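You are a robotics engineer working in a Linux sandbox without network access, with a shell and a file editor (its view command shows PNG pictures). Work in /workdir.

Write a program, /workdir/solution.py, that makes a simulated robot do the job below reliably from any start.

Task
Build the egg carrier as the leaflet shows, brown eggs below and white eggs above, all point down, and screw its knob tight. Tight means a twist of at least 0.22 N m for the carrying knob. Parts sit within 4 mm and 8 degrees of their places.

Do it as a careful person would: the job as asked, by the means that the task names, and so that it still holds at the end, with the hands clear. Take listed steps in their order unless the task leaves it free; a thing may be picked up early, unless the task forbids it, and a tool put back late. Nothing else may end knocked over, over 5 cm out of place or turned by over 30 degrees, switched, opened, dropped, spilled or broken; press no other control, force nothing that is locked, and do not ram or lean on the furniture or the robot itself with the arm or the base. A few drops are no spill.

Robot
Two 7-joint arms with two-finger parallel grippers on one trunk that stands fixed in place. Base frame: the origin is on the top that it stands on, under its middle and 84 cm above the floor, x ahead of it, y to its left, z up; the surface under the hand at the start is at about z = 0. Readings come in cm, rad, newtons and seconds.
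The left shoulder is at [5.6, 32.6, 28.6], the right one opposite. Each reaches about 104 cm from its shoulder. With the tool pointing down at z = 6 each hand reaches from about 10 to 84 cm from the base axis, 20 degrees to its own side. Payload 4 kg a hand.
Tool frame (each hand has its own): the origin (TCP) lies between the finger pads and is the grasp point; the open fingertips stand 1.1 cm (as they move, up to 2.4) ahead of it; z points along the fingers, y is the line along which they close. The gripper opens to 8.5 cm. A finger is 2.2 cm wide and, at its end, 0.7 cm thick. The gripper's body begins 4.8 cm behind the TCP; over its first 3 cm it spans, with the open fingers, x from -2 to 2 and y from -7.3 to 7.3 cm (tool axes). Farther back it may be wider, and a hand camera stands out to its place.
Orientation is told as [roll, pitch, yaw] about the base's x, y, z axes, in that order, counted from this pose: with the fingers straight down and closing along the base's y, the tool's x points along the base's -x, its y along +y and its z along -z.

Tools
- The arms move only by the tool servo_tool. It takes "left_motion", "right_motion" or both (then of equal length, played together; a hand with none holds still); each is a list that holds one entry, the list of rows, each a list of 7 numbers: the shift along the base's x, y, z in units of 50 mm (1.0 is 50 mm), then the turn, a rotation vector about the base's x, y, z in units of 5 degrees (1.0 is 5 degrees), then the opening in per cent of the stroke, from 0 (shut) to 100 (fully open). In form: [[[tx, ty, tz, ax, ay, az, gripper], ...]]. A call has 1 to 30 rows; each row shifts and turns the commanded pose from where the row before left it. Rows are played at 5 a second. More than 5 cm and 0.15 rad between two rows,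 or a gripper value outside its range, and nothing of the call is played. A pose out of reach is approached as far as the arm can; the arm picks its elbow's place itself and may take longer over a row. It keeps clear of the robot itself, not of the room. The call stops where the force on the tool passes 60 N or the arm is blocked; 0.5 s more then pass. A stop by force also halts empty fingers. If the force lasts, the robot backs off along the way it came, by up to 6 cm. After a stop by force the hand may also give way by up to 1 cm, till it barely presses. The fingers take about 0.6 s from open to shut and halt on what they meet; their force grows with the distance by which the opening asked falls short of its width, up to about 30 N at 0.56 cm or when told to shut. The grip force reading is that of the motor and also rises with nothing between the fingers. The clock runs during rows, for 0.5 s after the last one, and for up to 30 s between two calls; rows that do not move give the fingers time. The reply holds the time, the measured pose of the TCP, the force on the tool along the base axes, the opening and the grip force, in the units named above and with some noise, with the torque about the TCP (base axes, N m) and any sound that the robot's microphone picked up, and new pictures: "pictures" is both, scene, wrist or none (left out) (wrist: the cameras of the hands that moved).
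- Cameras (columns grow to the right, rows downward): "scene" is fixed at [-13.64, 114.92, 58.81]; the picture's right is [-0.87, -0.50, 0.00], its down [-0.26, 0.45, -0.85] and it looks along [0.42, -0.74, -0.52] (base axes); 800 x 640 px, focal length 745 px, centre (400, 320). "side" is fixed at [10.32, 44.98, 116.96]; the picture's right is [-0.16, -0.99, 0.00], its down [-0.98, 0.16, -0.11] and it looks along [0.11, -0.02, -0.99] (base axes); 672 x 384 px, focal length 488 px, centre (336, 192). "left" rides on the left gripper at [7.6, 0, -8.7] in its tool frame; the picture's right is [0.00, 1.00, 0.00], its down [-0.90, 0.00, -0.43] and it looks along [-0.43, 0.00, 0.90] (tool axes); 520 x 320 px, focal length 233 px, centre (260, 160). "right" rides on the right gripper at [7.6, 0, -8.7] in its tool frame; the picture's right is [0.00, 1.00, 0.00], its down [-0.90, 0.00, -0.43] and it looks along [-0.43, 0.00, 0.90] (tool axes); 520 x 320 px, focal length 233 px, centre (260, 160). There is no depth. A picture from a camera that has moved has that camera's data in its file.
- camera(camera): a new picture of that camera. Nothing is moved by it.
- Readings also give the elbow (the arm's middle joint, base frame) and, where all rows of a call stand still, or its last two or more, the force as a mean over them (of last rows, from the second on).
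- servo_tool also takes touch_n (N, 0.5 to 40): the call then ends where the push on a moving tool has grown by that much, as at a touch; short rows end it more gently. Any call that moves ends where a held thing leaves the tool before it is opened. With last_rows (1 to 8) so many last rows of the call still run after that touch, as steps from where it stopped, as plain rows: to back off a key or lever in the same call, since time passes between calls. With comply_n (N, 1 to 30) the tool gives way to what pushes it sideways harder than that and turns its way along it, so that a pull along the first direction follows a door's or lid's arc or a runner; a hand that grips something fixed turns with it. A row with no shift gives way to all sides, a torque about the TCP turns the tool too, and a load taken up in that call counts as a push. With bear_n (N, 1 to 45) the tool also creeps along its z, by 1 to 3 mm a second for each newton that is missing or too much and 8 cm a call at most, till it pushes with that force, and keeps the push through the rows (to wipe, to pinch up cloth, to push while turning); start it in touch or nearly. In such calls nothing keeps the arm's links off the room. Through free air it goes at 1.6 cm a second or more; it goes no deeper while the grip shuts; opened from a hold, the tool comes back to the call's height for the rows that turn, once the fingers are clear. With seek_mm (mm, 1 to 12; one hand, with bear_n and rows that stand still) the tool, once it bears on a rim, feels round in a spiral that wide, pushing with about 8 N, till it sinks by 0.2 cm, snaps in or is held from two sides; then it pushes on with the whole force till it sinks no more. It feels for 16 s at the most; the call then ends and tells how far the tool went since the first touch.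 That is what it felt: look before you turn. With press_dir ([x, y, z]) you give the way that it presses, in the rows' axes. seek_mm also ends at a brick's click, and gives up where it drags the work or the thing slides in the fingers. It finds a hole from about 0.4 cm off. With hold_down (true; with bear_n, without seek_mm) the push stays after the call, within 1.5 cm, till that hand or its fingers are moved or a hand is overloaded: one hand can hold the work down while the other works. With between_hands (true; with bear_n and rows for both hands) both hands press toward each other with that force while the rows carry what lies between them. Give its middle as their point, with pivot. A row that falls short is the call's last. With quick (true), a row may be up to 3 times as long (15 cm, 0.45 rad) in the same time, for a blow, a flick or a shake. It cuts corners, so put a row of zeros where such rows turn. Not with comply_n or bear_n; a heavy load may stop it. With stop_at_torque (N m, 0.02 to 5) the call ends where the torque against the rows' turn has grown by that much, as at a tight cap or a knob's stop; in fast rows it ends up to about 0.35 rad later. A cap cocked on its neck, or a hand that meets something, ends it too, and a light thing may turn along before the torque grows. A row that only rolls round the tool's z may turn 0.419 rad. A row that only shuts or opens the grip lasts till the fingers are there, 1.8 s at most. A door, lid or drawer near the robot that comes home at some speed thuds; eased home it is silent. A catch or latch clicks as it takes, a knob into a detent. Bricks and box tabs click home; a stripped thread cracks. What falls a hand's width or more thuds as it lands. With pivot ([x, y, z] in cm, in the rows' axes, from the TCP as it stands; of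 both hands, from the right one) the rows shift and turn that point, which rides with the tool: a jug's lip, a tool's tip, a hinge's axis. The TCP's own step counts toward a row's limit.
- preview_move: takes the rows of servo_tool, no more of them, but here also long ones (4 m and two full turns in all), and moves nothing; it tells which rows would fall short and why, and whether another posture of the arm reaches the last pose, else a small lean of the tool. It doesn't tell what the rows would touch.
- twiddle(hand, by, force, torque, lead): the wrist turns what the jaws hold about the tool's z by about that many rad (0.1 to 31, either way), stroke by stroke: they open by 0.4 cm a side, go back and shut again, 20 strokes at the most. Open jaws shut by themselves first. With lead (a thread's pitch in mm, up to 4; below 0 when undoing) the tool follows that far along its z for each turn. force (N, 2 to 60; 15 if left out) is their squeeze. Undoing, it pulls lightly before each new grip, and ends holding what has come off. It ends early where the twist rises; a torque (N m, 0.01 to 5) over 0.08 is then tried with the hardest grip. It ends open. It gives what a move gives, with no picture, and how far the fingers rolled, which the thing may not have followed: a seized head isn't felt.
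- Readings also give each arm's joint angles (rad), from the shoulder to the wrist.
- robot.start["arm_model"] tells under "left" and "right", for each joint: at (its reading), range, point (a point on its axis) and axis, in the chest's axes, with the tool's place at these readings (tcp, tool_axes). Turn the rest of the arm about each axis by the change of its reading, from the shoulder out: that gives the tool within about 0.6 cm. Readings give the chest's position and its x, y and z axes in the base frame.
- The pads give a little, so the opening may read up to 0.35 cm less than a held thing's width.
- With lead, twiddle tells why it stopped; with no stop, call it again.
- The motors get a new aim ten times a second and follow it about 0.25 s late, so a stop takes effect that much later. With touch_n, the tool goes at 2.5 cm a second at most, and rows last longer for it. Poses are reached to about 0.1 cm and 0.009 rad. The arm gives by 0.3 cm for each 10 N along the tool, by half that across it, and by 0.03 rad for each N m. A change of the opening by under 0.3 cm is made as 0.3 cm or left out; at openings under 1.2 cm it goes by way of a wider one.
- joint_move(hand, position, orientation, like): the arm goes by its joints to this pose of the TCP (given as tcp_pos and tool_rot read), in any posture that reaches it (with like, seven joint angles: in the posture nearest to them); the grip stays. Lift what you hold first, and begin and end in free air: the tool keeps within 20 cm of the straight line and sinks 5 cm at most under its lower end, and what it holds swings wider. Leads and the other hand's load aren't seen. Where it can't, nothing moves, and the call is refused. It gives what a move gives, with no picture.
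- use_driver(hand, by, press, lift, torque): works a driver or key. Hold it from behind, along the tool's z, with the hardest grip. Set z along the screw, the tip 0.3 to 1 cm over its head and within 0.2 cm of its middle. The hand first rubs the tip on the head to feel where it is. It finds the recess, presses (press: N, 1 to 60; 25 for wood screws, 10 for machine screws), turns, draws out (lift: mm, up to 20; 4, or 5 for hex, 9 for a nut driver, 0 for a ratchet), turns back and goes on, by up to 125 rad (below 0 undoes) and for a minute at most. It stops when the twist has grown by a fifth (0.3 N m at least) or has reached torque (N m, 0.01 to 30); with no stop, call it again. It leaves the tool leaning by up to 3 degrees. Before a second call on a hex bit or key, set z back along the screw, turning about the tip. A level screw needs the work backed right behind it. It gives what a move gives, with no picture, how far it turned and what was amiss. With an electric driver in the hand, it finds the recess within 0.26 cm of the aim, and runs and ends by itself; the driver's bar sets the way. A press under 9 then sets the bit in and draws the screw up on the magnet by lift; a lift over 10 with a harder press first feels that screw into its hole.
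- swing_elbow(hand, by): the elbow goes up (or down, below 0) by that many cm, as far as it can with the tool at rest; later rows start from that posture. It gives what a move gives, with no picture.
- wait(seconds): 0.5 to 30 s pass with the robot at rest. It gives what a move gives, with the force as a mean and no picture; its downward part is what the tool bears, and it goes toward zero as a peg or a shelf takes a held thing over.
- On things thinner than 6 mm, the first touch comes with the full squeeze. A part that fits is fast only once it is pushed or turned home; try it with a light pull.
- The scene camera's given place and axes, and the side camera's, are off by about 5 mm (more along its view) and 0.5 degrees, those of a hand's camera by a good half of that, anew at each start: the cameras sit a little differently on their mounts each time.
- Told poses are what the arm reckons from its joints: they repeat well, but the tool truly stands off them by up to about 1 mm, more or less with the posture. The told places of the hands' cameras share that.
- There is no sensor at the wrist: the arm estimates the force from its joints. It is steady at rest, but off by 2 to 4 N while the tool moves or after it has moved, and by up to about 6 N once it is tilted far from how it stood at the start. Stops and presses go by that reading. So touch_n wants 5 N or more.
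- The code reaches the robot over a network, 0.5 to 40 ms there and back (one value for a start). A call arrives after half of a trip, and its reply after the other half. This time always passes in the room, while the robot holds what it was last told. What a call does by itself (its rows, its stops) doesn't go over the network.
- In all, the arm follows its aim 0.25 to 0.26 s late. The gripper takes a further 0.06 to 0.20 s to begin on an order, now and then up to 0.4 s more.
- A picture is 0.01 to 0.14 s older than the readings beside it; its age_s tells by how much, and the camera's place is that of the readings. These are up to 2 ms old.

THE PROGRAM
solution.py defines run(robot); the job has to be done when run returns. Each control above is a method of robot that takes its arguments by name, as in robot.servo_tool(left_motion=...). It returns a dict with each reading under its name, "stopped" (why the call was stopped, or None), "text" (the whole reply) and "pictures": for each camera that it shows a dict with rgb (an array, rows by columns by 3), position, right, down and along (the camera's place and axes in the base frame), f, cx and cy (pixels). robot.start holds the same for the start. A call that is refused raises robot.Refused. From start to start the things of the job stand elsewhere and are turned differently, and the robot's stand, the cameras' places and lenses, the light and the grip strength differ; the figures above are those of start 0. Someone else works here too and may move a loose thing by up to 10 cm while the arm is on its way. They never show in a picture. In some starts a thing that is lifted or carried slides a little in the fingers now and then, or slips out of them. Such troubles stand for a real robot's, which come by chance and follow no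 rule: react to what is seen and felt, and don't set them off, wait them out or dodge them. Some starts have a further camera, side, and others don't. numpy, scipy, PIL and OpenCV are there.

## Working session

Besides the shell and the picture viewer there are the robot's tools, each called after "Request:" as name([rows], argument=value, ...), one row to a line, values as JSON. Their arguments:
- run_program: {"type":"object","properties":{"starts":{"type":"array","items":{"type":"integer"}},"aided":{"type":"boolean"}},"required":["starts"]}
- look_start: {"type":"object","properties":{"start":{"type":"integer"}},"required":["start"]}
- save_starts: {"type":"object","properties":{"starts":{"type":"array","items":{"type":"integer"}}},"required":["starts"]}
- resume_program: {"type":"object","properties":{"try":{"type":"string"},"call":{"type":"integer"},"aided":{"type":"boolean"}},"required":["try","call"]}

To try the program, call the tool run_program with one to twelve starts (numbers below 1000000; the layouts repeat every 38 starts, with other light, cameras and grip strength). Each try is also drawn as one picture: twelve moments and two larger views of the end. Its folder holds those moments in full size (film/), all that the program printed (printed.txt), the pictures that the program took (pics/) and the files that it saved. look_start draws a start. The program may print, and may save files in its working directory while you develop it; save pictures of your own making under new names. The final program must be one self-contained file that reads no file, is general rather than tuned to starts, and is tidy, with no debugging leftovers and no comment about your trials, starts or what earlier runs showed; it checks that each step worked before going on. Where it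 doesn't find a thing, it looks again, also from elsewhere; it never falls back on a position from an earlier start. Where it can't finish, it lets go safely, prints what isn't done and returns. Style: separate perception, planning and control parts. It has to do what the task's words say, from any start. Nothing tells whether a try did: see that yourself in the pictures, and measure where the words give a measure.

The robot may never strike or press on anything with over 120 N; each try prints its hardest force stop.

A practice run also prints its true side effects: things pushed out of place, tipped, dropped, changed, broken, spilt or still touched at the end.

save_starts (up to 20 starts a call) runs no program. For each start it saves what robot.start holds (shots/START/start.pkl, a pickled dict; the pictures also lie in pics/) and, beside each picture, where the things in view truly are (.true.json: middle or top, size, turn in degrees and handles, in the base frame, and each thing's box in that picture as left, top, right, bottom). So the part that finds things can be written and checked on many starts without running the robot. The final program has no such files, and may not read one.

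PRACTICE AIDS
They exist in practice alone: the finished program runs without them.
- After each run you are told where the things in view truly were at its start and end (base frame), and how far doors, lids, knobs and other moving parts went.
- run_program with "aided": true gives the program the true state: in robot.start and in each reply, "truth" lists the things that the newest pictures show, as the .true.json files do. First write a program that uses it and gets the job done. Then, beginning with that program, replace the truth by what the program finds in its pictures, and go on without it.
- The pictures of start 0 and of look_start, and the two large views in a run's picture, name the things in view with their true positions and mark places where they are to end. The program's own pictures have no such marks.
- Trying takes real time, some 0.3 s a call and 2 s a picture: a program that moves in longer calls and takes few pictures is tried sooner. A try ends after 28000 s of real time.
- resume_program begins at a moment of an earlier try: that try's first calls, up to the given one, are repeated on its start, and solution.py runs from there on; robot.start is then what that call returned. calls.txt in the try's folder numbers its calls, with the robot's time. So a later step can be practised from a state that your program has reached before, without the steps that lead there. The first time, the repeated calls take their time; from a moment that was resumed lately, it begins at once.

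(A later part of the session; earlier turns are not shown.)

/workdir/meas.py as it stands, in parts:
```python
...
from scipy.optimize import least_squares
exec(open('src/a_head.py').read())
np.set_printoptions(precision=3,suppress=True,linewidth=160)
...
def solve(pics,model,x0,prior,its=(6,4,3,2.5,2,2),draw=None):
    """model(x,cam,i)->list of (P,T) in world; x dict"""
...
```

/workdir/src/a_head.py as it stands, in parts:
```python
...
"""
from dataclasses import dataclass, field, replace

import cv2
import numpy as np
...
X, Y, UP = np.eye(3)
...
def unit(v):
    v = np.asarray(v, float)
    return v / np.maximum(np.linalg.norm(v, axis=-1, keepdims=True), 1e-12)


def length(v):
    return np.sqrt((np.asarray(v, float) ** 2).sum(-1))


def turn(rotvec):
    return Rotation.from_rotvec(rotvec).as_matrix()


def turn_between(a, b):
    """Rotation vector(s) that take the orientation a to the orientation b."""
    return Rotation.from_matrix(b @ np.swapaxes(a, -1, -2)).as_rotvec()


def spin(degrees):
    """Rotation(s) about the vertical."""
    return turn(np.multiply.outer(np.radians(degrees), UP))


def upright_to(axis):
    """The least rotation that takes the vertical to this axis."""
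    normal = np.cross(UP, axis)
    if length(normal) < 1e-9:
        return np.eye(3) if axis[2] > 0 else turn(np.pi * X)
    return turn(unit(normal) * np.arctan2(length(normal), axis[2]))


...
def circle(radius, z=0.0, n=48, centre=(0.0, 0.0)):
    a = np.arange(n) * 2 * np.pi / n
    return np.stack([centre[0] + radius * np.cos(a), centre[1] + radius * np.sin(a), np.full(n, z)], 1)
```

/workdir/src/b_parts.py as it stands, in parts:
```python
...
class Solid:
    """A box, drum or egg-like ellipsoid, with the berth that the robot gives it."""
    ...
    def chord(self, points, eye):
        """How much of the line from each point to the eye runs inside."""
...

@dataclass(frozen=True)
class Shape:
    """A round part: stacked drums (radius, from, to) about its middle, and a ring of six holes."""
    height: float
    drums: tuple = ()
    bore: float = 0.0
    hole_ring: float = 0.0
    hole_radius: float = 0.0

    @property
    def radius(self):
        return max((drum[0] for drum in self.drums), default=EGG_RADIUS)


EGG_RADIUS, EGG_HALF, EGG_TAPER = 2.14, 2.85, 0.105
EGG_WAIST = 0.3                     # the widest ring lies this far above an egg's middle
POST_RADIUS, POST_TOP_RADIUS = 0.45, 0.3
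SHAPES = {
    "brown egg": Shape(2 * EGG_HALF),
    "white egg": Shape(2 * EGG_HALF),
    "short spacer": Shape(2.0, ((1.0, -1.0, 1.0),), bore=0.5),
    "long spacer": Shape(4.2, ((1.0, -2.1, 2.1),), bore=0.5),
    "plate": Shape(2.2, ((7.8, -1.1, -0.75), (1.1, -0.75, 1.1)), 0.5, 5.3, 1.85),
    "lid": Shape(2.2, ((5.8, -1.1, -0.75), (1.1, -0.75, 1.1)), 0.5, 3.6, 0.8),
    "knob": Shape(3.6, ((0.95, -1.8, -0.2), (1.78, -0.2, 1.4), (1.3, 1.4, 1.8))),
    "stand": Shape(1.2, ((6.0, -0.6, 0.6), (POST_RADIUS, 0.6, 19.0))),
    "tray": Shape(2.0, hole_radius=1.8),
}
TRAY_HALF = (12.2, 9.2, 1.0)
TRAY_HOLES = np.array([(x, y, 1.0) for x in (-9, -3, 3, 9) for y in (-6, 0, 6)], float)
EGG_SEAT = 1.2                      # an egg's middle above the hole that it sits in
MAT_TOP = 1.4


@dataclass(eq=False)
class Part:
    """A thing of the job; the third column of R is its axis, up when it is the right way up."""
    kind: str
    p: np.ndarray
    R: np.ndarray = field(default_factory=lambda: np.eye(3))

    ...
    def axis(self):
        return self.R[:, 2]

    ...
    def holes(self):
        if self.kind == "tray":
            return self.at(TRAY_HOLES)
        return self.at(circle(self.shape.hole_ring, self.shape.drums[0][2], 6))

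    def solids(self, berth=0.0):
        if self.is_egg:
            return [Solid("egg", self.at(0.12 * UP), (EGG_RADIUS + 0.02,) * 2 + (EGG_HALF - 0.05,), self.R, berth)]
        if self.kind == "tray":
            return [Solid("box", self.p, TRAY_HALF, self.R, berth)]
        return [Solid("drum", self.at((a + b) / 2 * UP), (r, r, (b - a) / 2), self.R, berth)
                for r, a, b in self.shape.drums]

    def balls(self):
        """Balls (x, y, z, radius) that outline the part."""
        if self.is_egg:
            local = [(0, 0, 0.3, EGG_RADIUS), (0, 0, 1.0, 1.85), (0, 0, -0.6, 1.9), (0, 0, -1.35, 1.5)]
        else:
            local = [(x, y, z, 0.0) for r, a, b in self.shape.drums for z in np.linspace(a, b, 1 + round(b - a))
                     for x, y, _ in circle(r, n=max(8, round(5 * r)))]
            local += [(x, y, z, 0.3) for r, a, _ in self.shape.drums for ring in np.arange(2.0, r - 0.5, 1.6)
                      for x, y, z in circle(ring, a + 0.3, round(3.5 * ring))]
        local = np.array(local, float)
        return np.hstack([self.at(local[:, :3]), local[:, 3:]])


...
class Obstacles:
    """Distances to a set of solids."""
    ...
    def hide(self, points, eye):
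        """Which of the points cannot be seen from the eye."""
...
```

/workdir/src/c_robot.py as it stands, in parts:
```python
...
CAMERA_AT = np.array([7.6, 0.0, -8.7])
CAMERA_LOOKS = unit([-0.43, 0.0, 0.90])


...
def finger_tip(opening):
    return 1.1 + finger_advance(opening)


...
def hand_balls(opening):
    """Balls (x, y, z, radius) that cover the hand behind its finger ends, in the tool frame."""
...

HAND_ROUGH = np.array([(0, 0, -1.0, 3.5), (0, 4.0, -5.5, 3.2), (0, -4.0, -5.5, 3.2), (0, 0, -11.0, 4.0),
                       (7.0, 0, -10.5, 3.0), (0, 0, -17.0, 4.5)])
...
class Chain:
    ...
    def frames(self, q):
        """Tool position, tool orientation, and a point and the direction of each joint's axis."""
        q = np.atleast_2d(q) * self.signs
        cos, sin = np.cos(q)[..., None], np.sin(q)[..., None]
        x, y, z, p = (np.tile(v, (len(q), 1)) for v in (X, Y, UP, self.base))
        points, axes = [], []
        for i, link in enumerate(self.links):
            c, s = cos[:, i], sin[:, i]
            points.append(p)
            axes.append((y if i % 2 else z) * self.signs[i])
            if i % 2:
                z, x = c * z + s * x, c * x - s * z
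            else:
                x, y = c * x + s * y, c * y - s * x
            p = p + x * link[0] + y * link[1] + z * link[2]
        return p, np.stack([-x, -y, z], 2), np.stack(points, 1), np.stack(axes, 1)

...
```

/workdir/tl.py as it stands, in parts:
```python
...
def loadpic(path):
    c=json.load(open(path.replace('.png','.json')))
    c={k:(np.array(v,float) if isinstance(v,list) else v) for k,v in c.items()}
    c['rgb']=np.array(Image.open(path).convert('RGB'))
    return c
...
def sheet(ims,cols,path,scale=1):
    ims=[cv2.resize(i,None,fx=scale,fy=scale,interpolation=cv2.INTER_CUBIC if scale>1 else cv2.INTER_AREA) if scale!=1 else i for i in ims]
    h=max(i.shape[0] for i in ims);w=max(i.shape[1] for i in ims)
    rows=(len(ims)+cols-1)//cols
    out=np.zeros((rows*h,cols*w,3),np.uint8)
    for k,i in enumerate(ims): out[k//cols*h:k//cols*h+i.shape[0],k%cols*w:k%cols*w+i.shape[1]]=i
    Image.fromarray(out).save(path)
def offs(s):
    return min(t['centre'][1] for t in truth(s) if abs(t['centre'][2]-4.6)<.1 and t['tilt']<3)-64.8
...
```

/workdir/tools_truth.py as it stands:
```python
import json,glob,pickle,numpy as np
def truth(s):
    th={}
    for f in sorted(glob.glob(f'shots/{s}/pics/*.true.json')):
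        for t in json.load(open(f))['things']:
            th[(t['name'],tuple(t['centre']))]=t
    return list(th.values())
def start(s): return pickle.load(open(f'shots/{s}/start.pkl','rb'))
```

View /workdir/view/a.png

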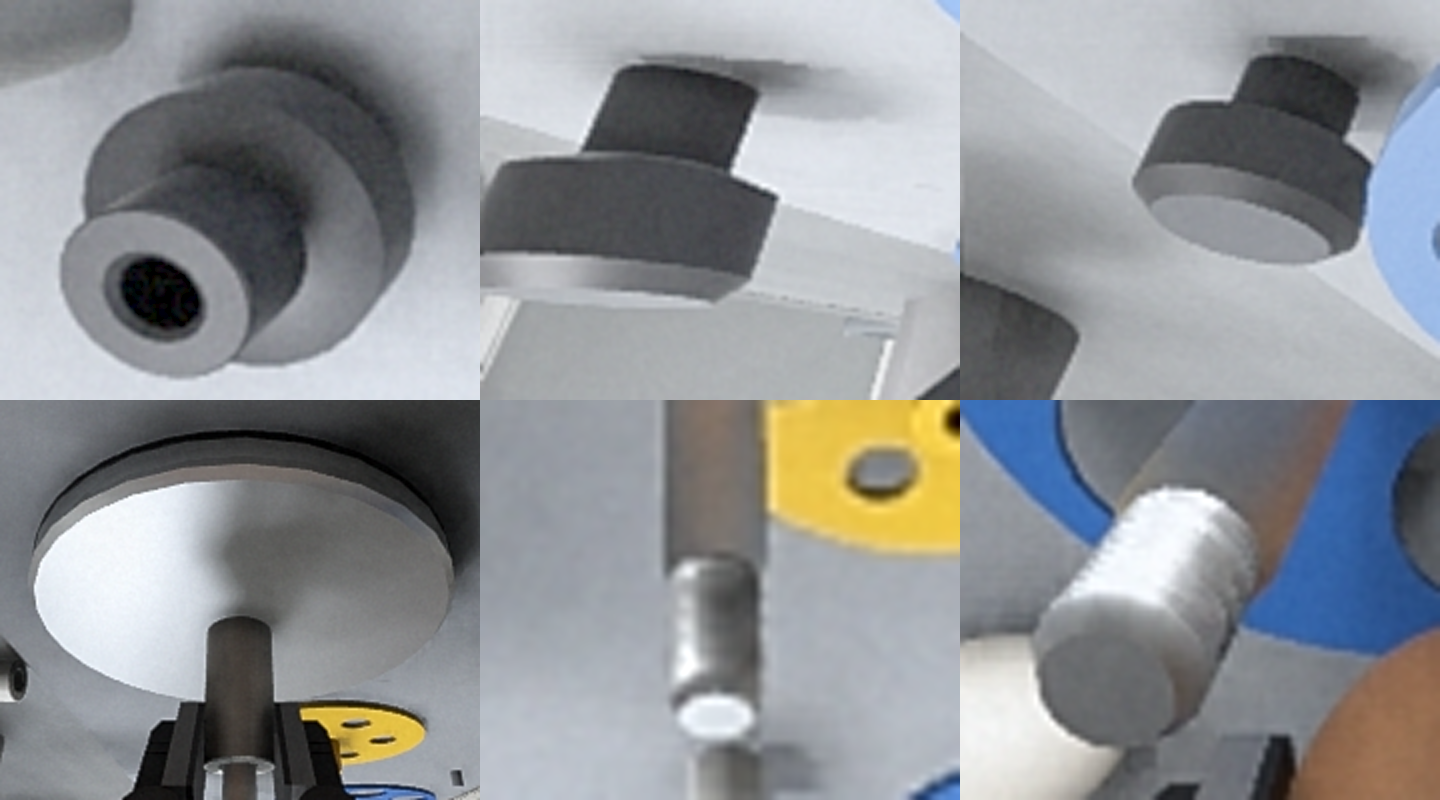

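```bash
cd /workdir && python - <<'E'
s=open('src/b_parts.py').read()
i=s.index('@dataclass(frozen=True)\nclass Shape');j=s.index('@dataclass(eq=False)\nclass Part')
s=s[:i]+'''@dataclass(frozen=True)
class Shape:
    """A round part: its profile (radius, height above its middle) from the underside round to
    the top, and the ring of six holes that it may have."""
    profile: tuple
    hole_ring: float = 0.0
    hole_radius: float = 0.0

    @cached_property
    def drums(self):
        """Radius, bottom and top of the drums that enclose it."""
        return [(max(r, s), a, b) for (r, a), (s, b) in zip(self.profile, self.profile[1:]) if b > a]

    @cached_property
    def radius(self):
        return max(r for r, _ in self.profile)

    @cached_property
    def half_height(self):
        return -min(z for _, z in self.profile)


def egg_shape(radius=2.14, half=2.85, taper=0.105):
    t = np.linspace(0, np.pi, 61)
    return Shape(tuple(zip(radius * np.sin(t) * (1 - taper * np.cos(t)), -half * np.cos(t))))


def bored(*outside):
    """The profile of a part that slides on the post."""
    low, high = outside[0][1], outside[-1][1]
    return (BORE, low + 0.3), (BORE, low), *outside, (BORE, high), (BORE, high - 0.3)


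BORE, POST_RADIUS, POST_LENGTH = 0.5, 0.45, 18.4
SHAPES = {
    "brown egg": egg_shape(),
    "white egg": egg_shape(),
    "short spacer": Shape(bored((1.0, -1.0), (1.0, 1.0))),
    "long spacer": Shape(bored((1.0, -2.1), (1.0, 2.1))),
    "plate": Shape(bored((7.8, -1.1), (7.8, -0.75), (1.1, -0.75), (1.1, 1.1)), 5.3, 1.85),
    "lid": Shape(bored((5.8, -1.1), (5.8, -0.75), (1.1, -0.75), (1.1, 1.1)), 3.6, 0.8),
    "knob": Shape(((0.45, -1.5), (0.45, -1.8), (0.95, -1.8), (0.95, -0.3), (1.8, 0.0), (1.8, 1.4), (1.4, 1.8), (0, 1.8))),
    "stand": Shape(((0, -0.6), (6.0, -0.6), (6.0, 0.3), (5.7, 0.6), (POST_RADIUS, 0.6), (POST_RADIUS, 17.2),
                    (0.4, 17.2), (0.4, 18.9), (0.3, 0.6 + POST_LENGTH), (0, 0.6 + POST_LENGTH))),
    "tray": Shape(((0, -1.0), (15.3, -1.0)), hole_radius=1.8),
}
TRAY_HALF = (12.2, 9.2, 1.0)
TRAY_HOLES = np.array([(x, y, 1.0) for x in (-9, -3, 3, 9) for y in (-6, 0, 6)], float)
EGG_WAIST = 0.3         # the widest ring lies this far above an egg's middle
EGG_SEAT = 1.2          # an egg's middle above the hole that it sits in
MAT_TOP = 1.4


'''+s[j:]
s=s.replace('''            return [Solid("egg", self.at(0.12 * UP), (EGG_RADIUS + 0.02,) * 2 + (EGG_HALF - 0.05,), self.R, berth)]''','''            half = self.shape.radius, self.shape.radius, self.shape.half_height - 0.05
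            return [Solid("egg", self.at(0.12 * UP), half, self.R, berth)]''')
s=s.replace('local = [(0, 0, 0.3, EGG_RADIUS),','local = [(0, 0, EGG_WAIST, self.shape.radius),')
s=s.replace('''    def solids(self, berth=0.0):
        if self.is_egg:''','''    def drop(self):
        """How far its lowest point lies under its middle."""
        r, z = np.array(self.shape.profile).T
        return np.max(r * length(self.axis[:2]) - z * self.axis[2])

    def solids(self, berth=0.0):
        if self.is_egg:''')
open('src/b_parts.py','w').write(s)
s=open('src/a_head.py').read()
s=s.replace('from dataclasses import dataclass, field, replace\n','from dataclasses import dataclass, field, replace\nfrom functools import cached_property\n')
open('src/a_head.py','w').write(s)
E
cat > src/d1_outline.py <<'E'
# =============================================================================
# Perception: outlines in pictures
# =============================================================================

COLOURS = {     # ranges of hue (degrees), saturation and brightness
    "brown egg": ((8, 30.5), (0.27, 0.72), (0.08, 1.0)),
    "white egg": ((0, 360), (0.0, 0.33), (0.18, 1.0)),
    "short spacer": ((0, 360), (0.0, 0.3), (0.14, 1.0)),
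    "long spacer": ((0, 360), (0.0, 0.3), (0.14, 1.0)),
    "plate": ((200, 240), (0.35, 1.0), (0.05, 1.0)),
    "lid": ((39, 68), (0.45, 1.0), (0.12, 1.0)),
    "knob": ((0, 360), (0.0, 0.45), (0.0, 0.42)),
    "stand": ((0, 360), (0.0, 0.5), (0.0, 1.0)),
    "tray": ((27, 42), (0.55, 1.0), (0.12, 1.0)),
}


def turned_outline(eyes, profile, step, centre=(0.0, 0.0)):
    """The edges that a turned profile shows to each of the eyes (n, 3).  Yields points (n, m, 3),
    the outward normals of their planes of sight, and which of them show."""
    profile, origin = np.array(profile, float), np.array([*centre, 0.0])
    runs = np.diff(profile, axis=0)
    faces = unit(np.stack([runs[:, 1], -runs[:, 0]], 1))
    for k, (r, z) in enumerate(profile[1:-1]):
        out = circle(1.0, n=int(np.clip(2 * np.pi * r / step, 10, 22 / step)))
        points = origin + r * out + z * UP
        sight = eyes[:, None] - points
        before, after = (face[0] * out + face[1] * UP for face in faces[k:k + 2])
        first, second = (sight * before).sum(-1) > 0, (sight * after).sum(-1) > 0
        convex = runs[k, 0] * runs[k + 1, 1] > runs[k, 1] * runs[k + 1, 0]
        shown = (first != second) & convex
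        if convex and (length(runs[k:k + 2]).min() > 0.45 or r <= BORE):
            shown = first | second
        normals = unit(np.cross(np.cross(UP, out), sight))
        normals *= np.where((normals * (before + after)).sum(-1, keepdims=True) < 0, -1, 1)
        yield np.broadcast_to(points, sight.shape), normals, shown
    for (r, low), (wider, rise) in zip(profile, runs):
        if wider == 0 and rise > 1.0:
            toward = (eyes - origin) * (1, 1, 0)
            cos = np.minimum(r / np.maximum(length(toward), 1e-9), 1.0)[:, None]
            heights = low + rise * np.linspace(0, 1, 3 + int(rise / step))[1:-1, None] * UP + (UP - 1) * low
            for side in (-1, 1):
                out = cos * unit(toward) + side * np.sqrt(1 - cos ** 2) * np.cross(UP, unit(toward))
                points = origin + r * out[:, None] + heights
                steep = length(toward) > r + 0.15 * np.abs(eyes[:, 2])
                yield points, np.broadcast_to(out[:, None], points.shape), np.tile(steep[:, None], len(heights))


def egg_outline(eyes, profile, step):
    r, z = np.array(profile).T
    rise = unit(np.stack([np.gradient(z), -np.gradient(r)], 1))[:, 1]
    toward = unit(eyes)[:, None]
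    across = unit(np.cross(toward, (0.01, 0.02, 1.0)))
    cos, sin, _ = circle(1.0, n=round(16 / step)).T[..., None]
    ring, reach = cos * across + sin * np.cross(toward, across), 2.4
    for _ in range(2):
        lean = np.minimum(reach / length(eyes)[:, None, None], 0.9)
        normals = np.sqrt(1 - lean ** 2) * ring + lean * toward
        points = unit(normals * (1, 1, 0)) * np.interp(normals[..., 2:], rise, r) + np.interp(normals[..., 2:], rise, z) * UP
        reach = (points * normals).sum(-1, keepdims=True)
    yield points, normals, np.ones(points.shape[:2], bool)


def tray_outline(eyes, step):
    for out, along in ((X, Y), (-X, Y), (Y, X), (-Y, X)):
        half = along @ TRAY_HALF
        points = (out + UP) * TRAY_HALF + np.arange(step - half, half, 2 * step)[:, None] * along
        normals = unit(np.cross(along, eyes[:, None] - points))
        normals *= np.where(normals @ (out + UP) < 0, -1, 1)[..., None]
        yield np.broadcast_to(points, normals.shape), normals, np.ones(normals.shape[:2], bool)


def outline(kind, eyes, step):
    """Outline points of a kind of part in its own frame, for each eye: as turned_outline, joined."""
    shape, model = SHAPES[kind], Part(kind, np.zeros(3))
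    if model.is_egg:
        return next(egg_outline(eyes, shape.profile, step))
    pieces = list(tray_outline(eyes, step) if kind == "tray" else turned_outline(eyes, shape.profile, step))
    if shape.hole_ring:
        r, (_, low, high) = shape.hole_radius, shape.drums[0]
        for hole in model.holes():
            pieces += turned_outline(eyes, ((r + 1, high), (r, high), (r, low), (r + 1, low)), 1.4 * step, hole[:2])
    points, normals, shown = (np.concatenate(column, 1) for column in zip(*pieces))
    if kind != "tray" and len(shape.drums) > 1:
        for solid in model.solids():
            shown &= solid.chord(points, eyes[:, None]) < 0.3
    return points, normals, shown


@dataclass
class Trace:
    """Outline points in a picture: the points and the normals of their planes of sight in the base
    frame, their pixels, the outward directions in the picture, pixels per cm, and which show."""
    points: np.ndarray
    normals: np.ndarray
    pixels: np.ndarray
    across: np.ndarray
    scale: np.ndarray
    shown: np.ndarray

    def only(self, keep):
        return Trace(*(value[keep] for value in vars(self).values()))


class View:
    """A picture.  mount, which all pictures of a camera share, is the shift and turn by which the
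    camera truly sits off its told place; cover are the solids of the robot that stood in sight."""

    def __init__(self, picture, mount, cover=(), opening=None):
        self.told_eye = np.array(picture["position"], float)
        self.told_axes = np.stack([picture[name] for name in ("right", "down", "along")], 1)
        self.f, self.centre = picture["f"], np.array([picture["cx"], picture["cy"]]) - 0.5
        self.mount, self.cover = mount, Obstacles(cover)
        rgb = cv2.GaussianBlur(np.asarray(picture["rgb"], np.float32), (0, 0), 0.7)
        self.tones, self.hsv = np.log(rgb + 30), cv2.cvtColor(rgb / 255, cv2.COLOR_RGB2HSV)
        self.depth = np.full(rgb.shape[:2], np.inf, np.float32)
        if opening is not None:
            self._mask_hand(opening)
        self.depth[:3] = self.depth[-3:] = self.depth[:, :3] = self.depth[:, -3:] = -np.inf
        self._colours, self._grains = {}, {}

    def _mask_hand(self, opening):
        balls = hand_in_sight(opening)
        local = (balls[:, :3] - CAMERA_AT) @ CAMERA_AXES - self.mount[:3]
        for (x, y, z), r in sorted(zip(local, balls[:, 3]), key=lambda ball: -ball[0][2]):
            u, v = self.centre + self.f * np.array([x, y]) / z
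            cv2.circle(self.depth, (round(u), round(v)), round(self.f * r / z) + 3, float(z - r), -1)

    @property
    def eye(self):
        return self.told_eye + self.told_axes @ self.mount[:3]

    @property
    def axes(self):
        return self.told_axes @ turn(self.mount[3:])

    def project(self, points):
        """Pixels and depths of the points, and which of them are in the picture and clear of the hand."""
        local = (points - self.eye) @ self.axes
        depth = np.maximum(local[..., 2], 1e-3)
        pixels = self.centre + self.f * local[..., :2] / depth[..., None]
        return pixels, depth, (depth > 2) & (depth < self.at(self.depth, pixels))

    def at(self, image, pixels):
        """The values of an image at the nearest pixels."""
        u, v = np.moveaxis(np.clip(pixels + 0.5, 0, np.array(image.shape[1::-1]) - 1).astype(int), -1, 0)
        return image[v, u]

    def sees(self, points, room):
        seen = self.project(points)[2]
        seen[seen] = ~(room.hide(points[seen], self.eye) | self.cover.hide(points[seen], self.eye))
        return seen

    def traces(self, kind, centres, R, step):
        """The outlines of a kind of part, turned by R, at each of the centres."""
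        points, normals, shown = outline(kind, (self.eye - centres) @ R, step)
        points, normals = centres[:, None] + points @ R.T, normals @ R.T
        pixels, depth, clear = self.project(points)
        flat = (normals @ self.axes)[..., :2]
        return Trace(points, normals, pixels, unit(flat), self.f / (depth * length(flat) + 1e-6), shown & clear)

    def trace(self, part, room, step=0.3):
        """The outline points of a part that nothing hides."""
        trace = self.traces(part.kind, part.p[None], part.R, step)
        trace = trace.only(trace.shown)
        return trace.only(self.sees(trace.points, room))

    def colour(self, kind):
        """Where the picture has the colour of this kind of part."""
        if kind not in self._colours:
            low, high = np.array(COLOURS[kind]).T
            self._colours[kind] = ((self.hsv >= low - 1e-4) & (self.hsv <= high + 1e-4)).all(-1)
        return self._colours[kind]

    def grain(self, blur):
        """Clarity and doubled direction of the edges within about so many pixels."""
        blur = round(2 * blur) / 2
        if blur not in self._grains:
            gx, gy = (cv2.Sobel(self.tones, -1, dx, 1 - dx, scale=0.125) for dx in (1, 0))
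            tensor = np.dstack([(gx * gx - gy * gy).sum(-1), (2 * gx * gy).sum(-1), (gx * gx + gy * gy).sum(-1)])
            noise = 4 * np.percentile(tensor[::4, ::4, 2], 35) + 0.02 ** 2
            tensor = cv2.GaussianBlur(tensor, (0, 0), blur)
            self._grains[blur] = (tensor[..., :2] / (tensor[..., 2:] + noise)).astype(np.float16)
        return self._grains[blur]

    def agreement(self, kind, trace, blur=0.5):
        """For each outline point, from 0 to 1: does an edge of the right run and colour lie there?"""
        x, y = np.moveaxis(trace.across, -1, 0)
        edge = (self.at(self.grain(blur), trace.pixels) * np.stack([x * x - y * y, 2 * x * y], -1)).sum(-1)
        inside = self.at(self.colour(kind), trace.pixels - (2.0 + blur) * trace.across)
        return np.clip(edge, 0, 1) * np.where(inside, 1.0, 0.25)

    def edges(self, kind, trace, reach):
        """How many pixels outward of each outline point the likeliest edge lies, and its weight."""
        offsets = np.arange(-2 * round(reach) - 3, 2 * round(reach) + 4) / 2
        pixels = (trace.pixels[:, None] + offsets[:, None] * trace.across[:, None]).astype(np.float32)
        tones = cv2.remap(self.tones, pixels[..., 0], pixels[..., 1], cv2.INTER_LINEAR, borderMode=cv2.BORDER_REPLICATE)
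        slope = length(tones[:, 2:] - tones[:, :-2])
        before, peak, after, offsets = slope[:, :-2], slope[:, 1:-1], slope[:, 2:], offsets[2:-2]
        inside = self.at(self.colour(kind), pixels[:, 2:-2] - 2.5 * trace.across[:, None])
        weight = ((peak >= before) & (peak > after)) * peak ** 2 / (peak ** 2 + 0.06 ** 2) * np.where(inside, 1.0, 0.2)
        best = np.arange(len(peak)), np.argmax(weight * np.sqrt(peak) * np.exp(-(1.4 * offsets / reach) ** 2), 1)
        fraction = 0.25 * (before - after)[best] / np.minimum((before - 2 * peak + after)[best], -1e-6)
        return offsets[best[1]] + np.clip(fraction, -0.25, 0.25), weight[best]


def adjust(parts, spreads, views, rooms, reaches, mounts=(), frame=np.eye(3)):
    """Moves the parts, and the given camera mounts, until the outlines lie on the pictures' edges.
    A part's spread tells how far it may be off: three shifts and three turns, along the frame's axes.
    Each round looks for edges within its reach (cm).  Returns the parts and their remaining spreads."""
    parts, size = list(parts), 6 * (len(parts) + len(mounts))
    stiffness = np.concatenate([*spreads, *[MOUNT_SPREAD] * len(mounts)]) ** -2.0
    moved, normal = np.zeros(size), np.diag(stiffness)
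    for reach in reaches:
        rows = [row for k, (part, room) in enumerate(zip(parts, rooms)) for view in views
                for row in _edge_rows(part, k, view, room, reach, mounts, size)]
        if not rows:
            break
        J, miss, weight, slack = (np.concatenate(column) for column in zip(*rows))
        for k in range(2 * len(parts)):
            J[:, 3 * k:3 * k + 3] = J[:, 3 * k:3 * k + 3] @ frame
        step = np.zeros(size)
        for tolerance in (0.8, 0.5, 0.35, 0.3):
            trust = weight / (1 + ((miss - J @ step) / (tolerance * slack)) ** 2) ** 2 / (0.4 * slack) ** 2
            normal = J.T @ (J * trust[:, None]) + np.diag(stiffness)
            step = np.linalg.solve(normal, J.T @ (trust * miss) - stiffness * moved)
        moved += step
        changes = step.reshape(-1, 2, 3)
        parts = [Part(part.kind, part.p + frame @ shift, turn(frame @ twist) @ part.R)
                 for part, (shift, twist) in zip(parts, changes)]
        for mount, change in zip(mounts, changes[len(parts):]):
            mount += change.ravel()
    return parts, np.sqrt(np.diag(np.linalg.inv(normal))).reshape(-1, 6)[:len(parts)]


def _edge_rows(part, index, view, room, reach, mounts, size):
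    """What one view's edges say about one part: derivatives, misses, weights and reach, in pixels."""
    trace = view.trace(part, room)
    if len(trace.points) > 4:
        slack = np.clip(reach * np.median(trace.scale), 1.5, 16)
        miss, weight = view.edges(part.kind, trace, slack)
        pull, J = trace.normals * trace.scale[:, None], np.zeros((len(miss), size))
        J[:, 6 * index:6 * index + 6] = np.hstack([pull, np.cross(trace.points - part.p, pull)])
        for k, mount in enumerate(mounts):
            if mount is view.mount:
                first = size - 6 * (len(mounts) - k)
                J[:, first:first + 6] = -np.hstack([pull @ view.axes, np.cross(trace.points - view.eye, pull) @ view.axes])
        yield J, miss, weight, np.full(len(miss), slack)


MOUNT_SPREAD = np.array([0.4, 0.4, 0.6, 0.008, 0.008, 0.008])


def support(part, views, room):
    """The mean agreement of the part's outline with the pictures, and how many points showed."""
    scores = np.concatenate([view.agreement(part.kind, view.trace(part, room)) for view in views])
    return scores.sum() / max(len(scores), 1), len(scores)
E
python - <<'E'
s=open('/workdir/src/d1_outline.py').read()
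s=s.replace("heights = low + rise * np.linspace(0, 1, 3 + int(rise / step))[1:-1, None] * UP + (UP - 1) * low","heights = np.linspace(low, low + rise, 3 + int(rise / step))[1:-1, None] * UP")
open('/workdir/src/d1_outline.py','w').write(s)
s=open('/workdir/src/c_robot.py').read()
s=s.replace('''CAMERA_LOOKS = unit([-0.43, 0.0, 0.90])
''','''CAMERA_AXES = np.stack([Y, unit([-0.90, 0.0, -0.43]), unit([-0.43, 0.0, 0.90])], 1)     # right, down, along
''')
s=s.replace('''HAND_ROUGH =''','''def hand_in_sight(opening):
    """Small balls that fill what a hand's camera sees of the hand."""
    tip, links = finger_tip(opening), hand_balls(opening)[:44]
    fingers = [(x, side * (opening / 2 + 0.4), tip - back, 0.42) for side in (-1, 1)
               for x in np.linspace(-0.75, 0.75, 5) for back in np.arange(0.35, 3.8, 0.35)]
    return np.vstack([fingers, links])


HAND_ROUGH =''')
open('/workdir/src/c_robot.py','w').write(s)
E
cat > dev.py <<'E'
import os,sys,time,re
os.chdir('/workdir')
from tl import *
for _f in sorted(glob.glob('src/*.py')): exec(compile(open(_f).read(),_f,'exec'))
np.set_printoptions(precision=2,suppress=True,linewidth=170)
def draw(view,rgb,parts,room=None,s=1.0,mask=False):
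    im=cv2.resize(rgb,None,fx=s,fy=s,interpolation=cv2.INTER_CUBIC).copy()
    if mask:
        m=cv2.resize(np.isfinite(view.depth).astype(np.uint8),None,fx=s,fy=s)>0;im[m]=(im[m]*.7+[70,0,70]).astype(np.uint8)
    for p in parts:
        r=room or Obstacles([x for o in parts if o is not p for x in o.solids()])
        t=view.trace(p,r);a=view.agreement(p.kind,t)
        for (u,v),x in zip((t.pixels+.5)*s,a): cv2.circle(im,(int(u),int(v)),1 if s>1.4 else 0,(0,255,0) if x>.5 else (255,0,0),-1)
    return im
E
cat > t1.py <<'E'
from dev import *
mk=lambda k,*p,R=np.eye(3):Part(k,np.array(p,float),R)
parts=[mk('tray',33,70.8,2.4),mk('stand',27,51.5,2),mk('plate',38.5,16.5,2.5,R=spin(-90)),mk('plate',26.5,-6.7,2.5,R=spin(63)),mk('lid',31.87,37.24,2.5,R=spin(-90)),mk('knob',23.7,13.06,3.2),mk('long spacer',36.3,58.5,3.5),mk('long spacer',27.27,22.62,3.5),mk('white egg',46.4,51.1,4.2),mk('white egg',37.8,50.8,4.2),mk('short spacer',15.6,43.9,1,R=upright_to(X))]
parts+=[mk('brown egg' if x<33 else 'white egg',x,y,4.6) for x in (24,30,36,42) for y in (64.8,70.8,76.8) if (x,y) not in ((24,70.8),(36,70.8),(42,64.8))]
pics=[loadpic(f'runs/004_start0/pics/{k:03d}_left.png') for k in (0,5,9,15,18,21,25,29)]+[loadpic(f'runs/003_start0/pics/{k:03d}_left.png') for k in (25,29,31,36)]
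m=np.zeros(6);t=time.time();views=[View(p,m,opening=8.5) for p in pics];print(time.time()-t)
rooms=[Obstacles([x for o in parts if o is not p for x in o.solids()]) for p in parts]
sp=[np.array([.5,.5,.02,.002,.002,.2])]*len(parts);t=time.time()
new,sd=adjust(parts,sp,views,rooms,(.8,.6,.4,.25,.15,.15),[m]);print(time.time()-t,m.round(4).tolist())
for a,b,r,s in zip(parts,new,rooms,sd): print(a.kind,b.p-a.p,np.degrees(turn_between(a.R,b.R)),np.round(support(b,views,r),2),s[:2])
ims=[draw(v,p['rgb'],new,s=1.5) for v,p in zip(views,pics)]
fs=sorted(glob.glob('runs/009_start0/pics/*left.png'))
ims=[ims[1],ims[8]]+[draw(View(loadpic(f),m,opening=o),loadpic(f)['rgb'],[],s=1.5,mask=True) for f,o in ((fs[1],8.5),(fs[3],2.),(fs[17],4.28),(fs[14],3.))]
sheet(ims,2,'view/a.png')
E
python t1.py
```

```text
0.047786712646484375
2.8685009479522705 [0.0941, 0.0707, -0.2217, -0.0024, -0.0031, 0.0028]
tray [-0.09 -0.06 -0.03] [ 0.15  0.06 -0.03] [  0.84 761.  ] [0.03 0.01]
stand [-0.09 -0.05  0.  ] [ 0.03 -0.09  0.03] [  0.75 659.  ] [0.03 0.02]
plate [-0.13 -0.05 -0.  ] [ 0.07  0.   -0.06] [   0.87 1418.  ] [0.03 0.01]
plate [-0.16 -0.05  0.01] [-0.02 -0.01 -0.43] [  0.87 189.  ] [0.03 0.02]
lid [-0.11  0.01 -0.03] [-0.01  0.01  1.85] [   0.69 1510.  ] [0.03 0.01]
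knob [0.06 0.28 0.  ] [-0.01  0.01 -0.  ] [  0.83 139.  ] [0.03 0.02]
long spacer [-0.11 -0.05 -0.02] [ 0.05 -0.04 -0.03] [  0.78 745.  ] [0.03 0.01]
long spacer [-0.11  0.02 -0.02] [-0.    0.01 -0.  ] [  0.66 499.  ] [0.03 0.02]
white egg [-0.07 -0.05  0.03] [-0.02 -0.01 -0.  ] [  0.78 617.  ] [0.03 0.01]
white egg [-0.11 -0.06  0.04] [ 0.   -0.04 -0.01] [  0.87 589.  ] [0.03 0.01]
short spacer [-0.13 -0.03  0.  ] [ 0.    0.   -0.27] [  0.71 120.  ] [0.04 0.02]
brown egg [-0.08 -0.02  0.  ] [ 0. -0.  0.] [  0.73 309.  ] [0.03 0.02]
brown egg [-0.1  -0.03  0.  ] [ 0. -0.  0.] [  0.65 208.  ] [0.03 0.02]
brown egg [-0.06 -0.03 -0.  ] [ 0.  0. -0.] [  0.78 378.  ] [0.03 0.02]
brown egg [-0.07 -0.   -0.  ] [-0.  0. -0.] [  0.74 304.  ] [0.03 0.02]
brown egg [-0.07 -0.02 -0.01] [ 0. -0. -0.] [  0.65 244.  ] [0.03 0.02]
white egg [-0.08 -0.01  0.  ] [ 0.01 -0.02 -0.  ] [  0.9 396. ] [0.03 0.02]
white egg [-0.08 -0.05 -0.  ] [ 0. -0.  0.] [  0.76 279.  ] [0.03 0.02]
white egg [-0.06  0.01 -0.  ] [ 0.   -0.01  0.  ] [  0.83 353.  ] [0.03 0.02]
white egg [-0.06 -0.02 -0.01] [ 0.   -0.01 -0.  ] [  0.76 298.  ] [0.03 0.02]
```

View /workdir/view/a.png

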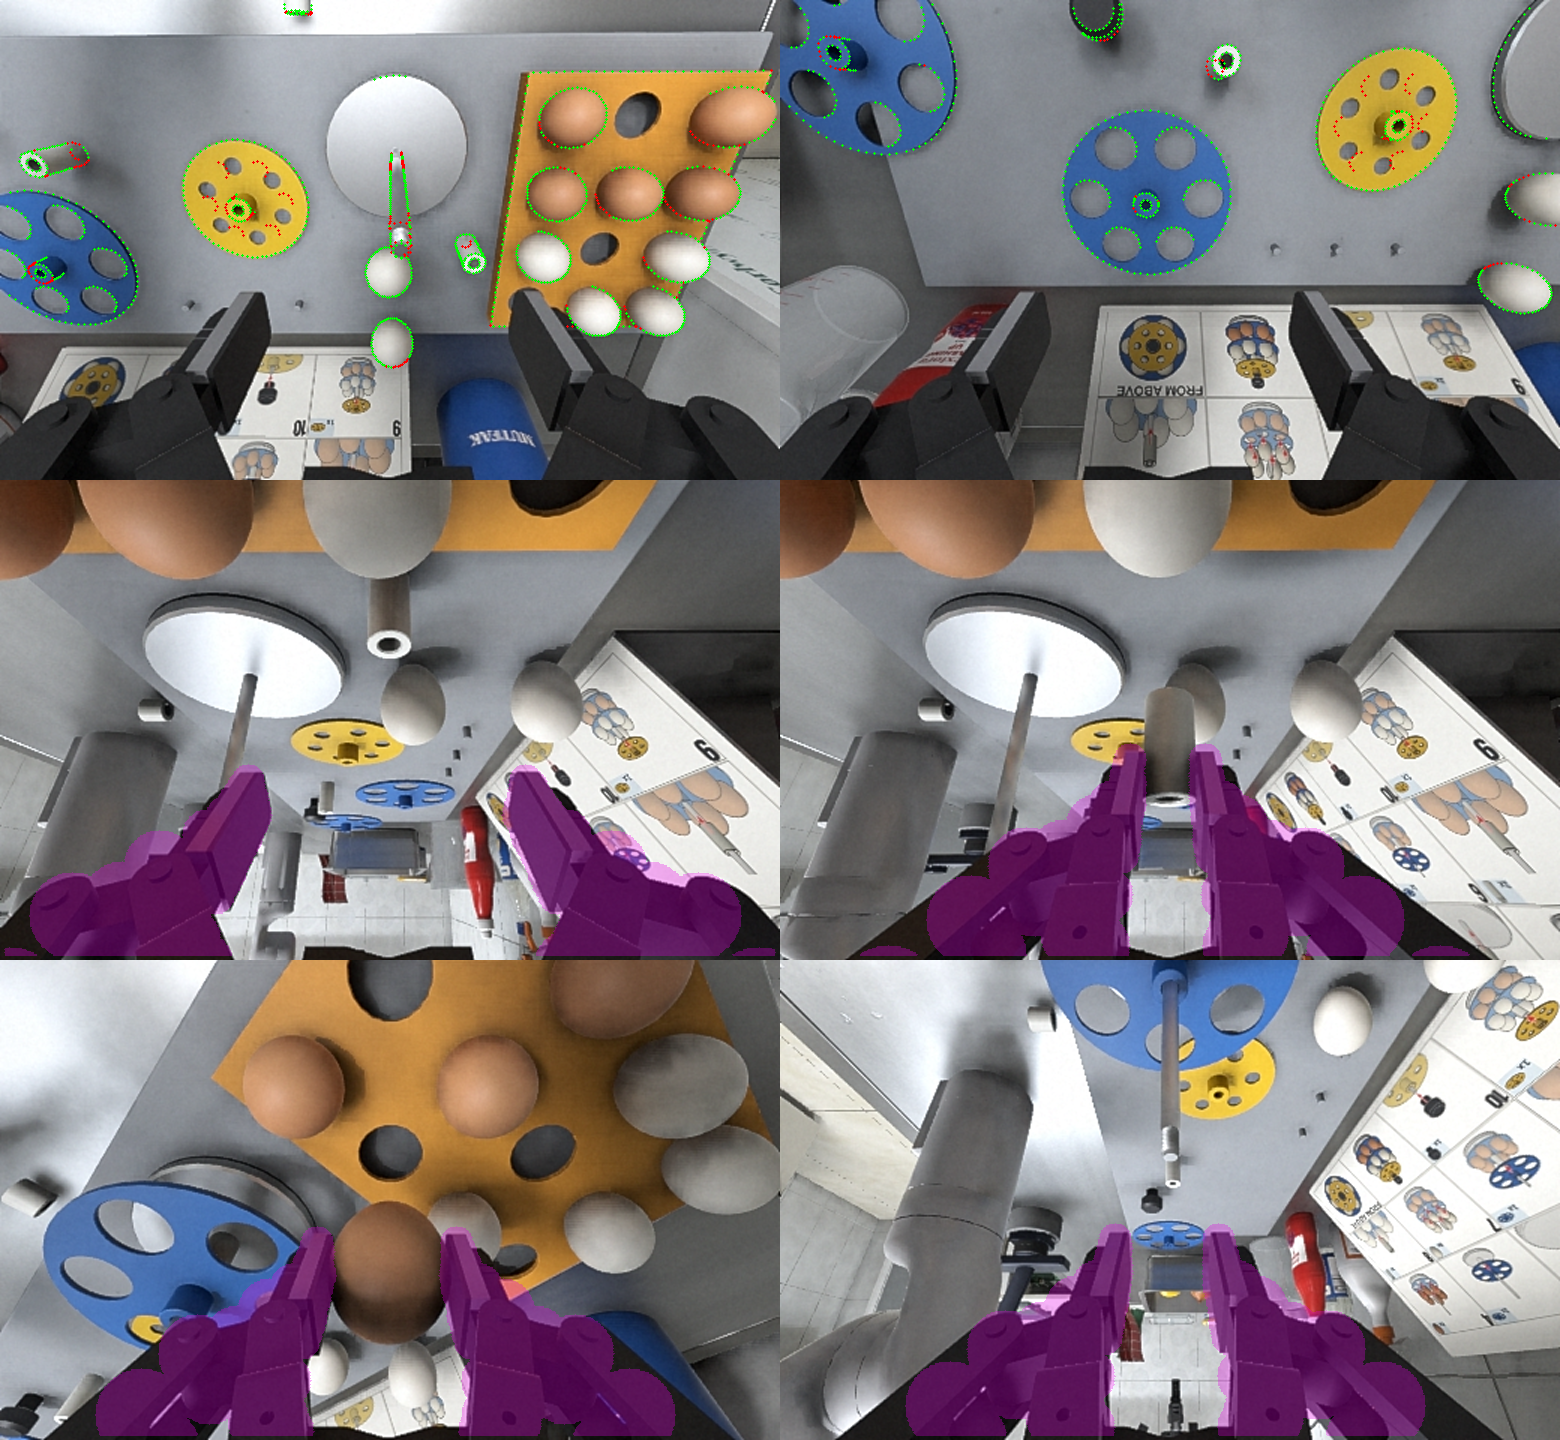

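```bash
cd /workdir && python - <<'E'
s=open('/workdir/src/d1_outline.py').read()
s=s.replace('''        shown = (first != second) & convex
        if convex and (length(runs[k:k + 2]).min() > 0.45 or r <= BORE):
            shown = first | second
''','''        if r <= BORE and faces[k:k + 2, 0].min() < 0:
            shown = second if faces[k, 0] < 0 else first
        elif length(runs[k:k + 2]).min() > 0.45:
            shown = (first | second) & convex
        else:
            shown = (first != second) & convex
''')
i=s.index('def outline(kind');j=s.index('@dataclass\nclass Trace')
s=s[:i]+'''def outline(kind, eyes, step):
    """Outline points of a kind of part in its own frame, for each eye: as turned_outline, joined."""
    shape, model = SHAPES[kind], Part(kind, np.zeros(3))

    def joined(pieces, solids=()):
        points, normals, shown = (np.concatenate(column, 1) for column in zip(*pieces))
        for solid in solids:
            shown &= solid.chord(points, eyes[:, None]) < 0.3
        return points, normals, shown

    if model.is_egg:
        return egg_outline(eyes, shape.profile, step)
    if kind == "tray":
        return joined(tray_outline(eyes, step))
    body = joined(turned_outline(eyes, shape.profile, step), [] if model.is_spacer else model.solids())
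    if not shape.hole_ring:
        return body
    r, (_, low, high) = shape.hole_radius, shape.drums[0]
    wall = (r + 1, high), (r, high), (r, low), (r + 1, low)
    rims = [rim for hole in model.holes() for rim in turned_outline(eyes, wall, 1.4 * step, hole[:2])]
    return joined([body, joined(rims, model.solids()[1:])])


'''+s[j:]
s=s.replace("    yield points, normals, np.ones(points.shape[:2], bool)\n","    return points, normals, np.ones(points.shape[:2], bool)\n")
s=s.replace("        balls = hand_in_sight(opening)\n","        self.depth[-22:] = 0.0\n        balls = hand_in_sight(opening)\n")
open('/workdir/src/d1_outline.py','w').write(s)
s=open('/workdir/src/c_robot.py').read()
i=s.index('def hand_in_sight');j=s.index('HAND_ROUGH =')
s=s[:i]+'''def hand_in_sight(opening):
    """Small balls that fill what a hand's camera sees of the hand."""
    tip, links = finger_tip(opening), hand_balls(opening)[:44]
    fingers = [(x, side * (opening / 2 + out), tip - back, 0.42) for side in (-1, 1)
               for x in np.linspace(-0.75, 0.75, 5) for back in np.arange(0.35, 3.8, 0.35)
               for out in (0.4, 0.5 + 0.25 * back)]
    return np.vstack([fingers, links, links[-16:] * (1, 1.1, 1, 1) + (0.4, 0, -0.6, 0)])


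'''+s[j:]
open('/workdir/src/c_robot.py','w').write(s)
E
python -c "
from tl import *
sheet([start(s)['pictures']['scene']['rgb'] for s in (3,21,2,1)],2,'view/a.png')
for s in range(39):
    r=start(s);print(s,round(51.5+offs(s)),r['left_tcp_pos'],r['right_tcp_pos'],list(r['pictures']),r['pictures']['scene']['position'].round())
" | head -40
```

```text
0 52 [35.26, 41.36, 36.79] [37.11, 6.24, 32.13] ['scene', 'right', 'left', 'side'] [-14. 115.  59.]
1 32 [33.93, 42.49, 36.83] [37.67, 0.23, 27.97] ['scene', 'right', 'left', 'side'] [-7. 97. 47.]
2 22 [36.45, 28.05, 34.1] [37.61, -1.45, 28.2] ['scene', 'right', 'left', 'side'] [-8. 88. 56.]
3 72 [6.19, 67.5, 36.19] [37.61, 0.28, 31.89] ['scene', 'right', 'left', 'side'] [  1. 142.  58.]
4 52 [34.89, 49.46, 36.82] [37.61, 0.4, 28.51] ['scene', 'right', 'left', 'side'] [  7. 123.  52.]
5 52 [20.36, 77.36, 29.37] [37.2, 5.47, 23.85] ['scene', 'right', 'left', 'side'] [-24. 116.  39.]
6 52 [20.87, 78.18, 25.86] [37.11, 6.24, 31.36] ['scene', 'right', 'left', 'side'] [-42. 143.  45.]
7 52 [16.33, 65.69, 33.68] [37.36, 3.6, 23.82] ['scene', 'right', 'left', 'side'] [-26. 111.  42.]
8 52 [6.56, 67.94, 36.78] [37.62, 1.28, 35.69] ['scene', 'right', 'left', 'side'] [-45. 142.  42.]
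9 52 [6.61, 67.98, 36.76] [37.04, 6.36, 31.39] ['scene', 'right', 'left', 'side'] [-24. 115.  44.]
10 32 [34.04, 42.35, 36.7] [37.36, 4.05, 31.96] ['scene', 'right', 'left', 'side'] [ 14. 106.  44.]
11 32 [25.16, 27.96, 30.39] [37.36, 4.73, 31.88] ['scene', 'right', 'left', 'side'] [-12. 101.  48.]
12 42 [33.4, 42.8, 36.78] [37.3, 4.66, 29.8] ['scene', 'right', 'left', 'side'] [-32. 136.  55.]
13 52 [16.75, 66.25, 36.81] [37.59, 1.34, 29.96] ['scene', 'right', 'left', 'side'] [ -3. 121.  45.]
14 32 [22.83, 76.52, 25.89] [37.38, 3.96, 23.81] ['scene', 'right', 'left', 'side'] [-15. 113.  47.]
15 52 [33.99, 52.67, 36.85] [36.99, 7.15, 35.78] ['scene', 'right', 'left', 'side'] [-19. 112.  54.]
16 52 [16.79, 66.27, 36.87] [36.88, 7.35, 27.15] ['scene', 'right', 'left', 'side'] [-18. 112.  55.]
17 32 [20.35, 77.44, 30.88] [37.06, 6.53, 23.84] ['scene', 'right', 'left', 'side'] [-26. 109.  39.]
18 52 [16.8, 66.23, 35.0] [37.02, 6.44, 31.85] ['scene', 'right', 'left', 'side'] [-42. 143.  47.]
19 32 [35.05, 41.56, 36.84] [37.58, 2.03, 30.61] ['scene', 'right', 'left', 'side'] [ 16. 108.  39.]
20 52 [32.38, 43.65, 36.68] [37.6, 2.51, 36.21] ['scene', 'right', 'left', 'side'] [  7. 123.  46.]
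21 72 [6.2, 67.7, 35.99] [36.9, 7.4, 27.37] ['scene', 'right', 'left', 'side'] [ -3. 143.  44.]
22 32 [20.36, 77.41, 28.28] [37.39, 4.38, 28.73] ['scene', 'right', 'left', 'side'] [-32. 143.  58.]
23 52 [6.57, 68.0, 36.79] [37.58, 0.77, 29.66] ['scene', 'right', 'left', 'side'] [  6. 120.  56.]
24 52 [20.34, 77.45, 29.77] [37.63, 0.39, 32.73] ['scene', 'right', 'left', 'side'] [ -1. 123.  45.]
25 52 [6.28, 67.59, 36.83] [37.03, 6.79, 23.85] ['scene', 'right', 'left', 'side'] [-37. 149.  44.]
26 62 [6.58, 68.0, 30.8] [37.48, 3.28, 33.36] ['scene', 'right', 'left', 'side'] [  9. 135.  42.]
27 52 [20.3, 77.73, 25.9] [37.32, 4.65, 27.71] ['scene', 'right', 'left', 'side'] [-37. 108.  48.]
28 52 [34.14, 52.67, 36.82] [37.03, 6.68, 23.83] ['scene', 'right', 'left', 'side'] [ -1. 120.  56.]
29 32 [20.33, 77.43, 29.32] [37.37, -33.53, 29.36] ['scene', 'right', 'left', 'side'] [-37.  98.  45.]
30 32 [35.95, 51.35, 26.58] [37.64, 0.97, 26.5] ['scene', 'right', 'left', 'side'] [-19.  97.  38.]
31 72 [6.45, 80.18, 27.03] [37.14, 5.95, 32.26] ['scene', 'right', 'left', 'side'] [ -1. 142.  44.]
32 42 [35.09, 41.51, 36.84] [36.93, 7.18, 29.22] ['scene', 'right', 'left', 'side'] [  2. 113.  50.]
33 52 [6.64, 68.06, 36.89] [37.1, 6.29, 33.61] ['scene', 'right', 'left', 'side'] [-18. 116.  43.]
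34 32 [33.43, 42.84, 36.56] [37.24, 5.35, 33.0] ['scene', 'right', 'left', 'side'] [-20.  97.  34.]
35 32 [36.66, 40.11, 34.01] [37.5, 2.98, 28.02] ['scene', 'right', 'left', 'side'] [-15.  98.  46.]
36 42 [35.06, 51.98, 36.84] [37.69, 0.1, 28.58] ['scene', 'right', 'left', 'side'] [  4. 116.  34.]
37 52 [6.18, 67.6, 36.77] [37.47, 3.07, 30.42] ['scene', 'right', 'left', 'side'] [  3. 121.  52.]
38 52 [21.37, 77.77, 28.46] [37.54, 2.05, 26.98] ['scene', 'right', 'left', 'side'] [-45. 101.  40.]
```

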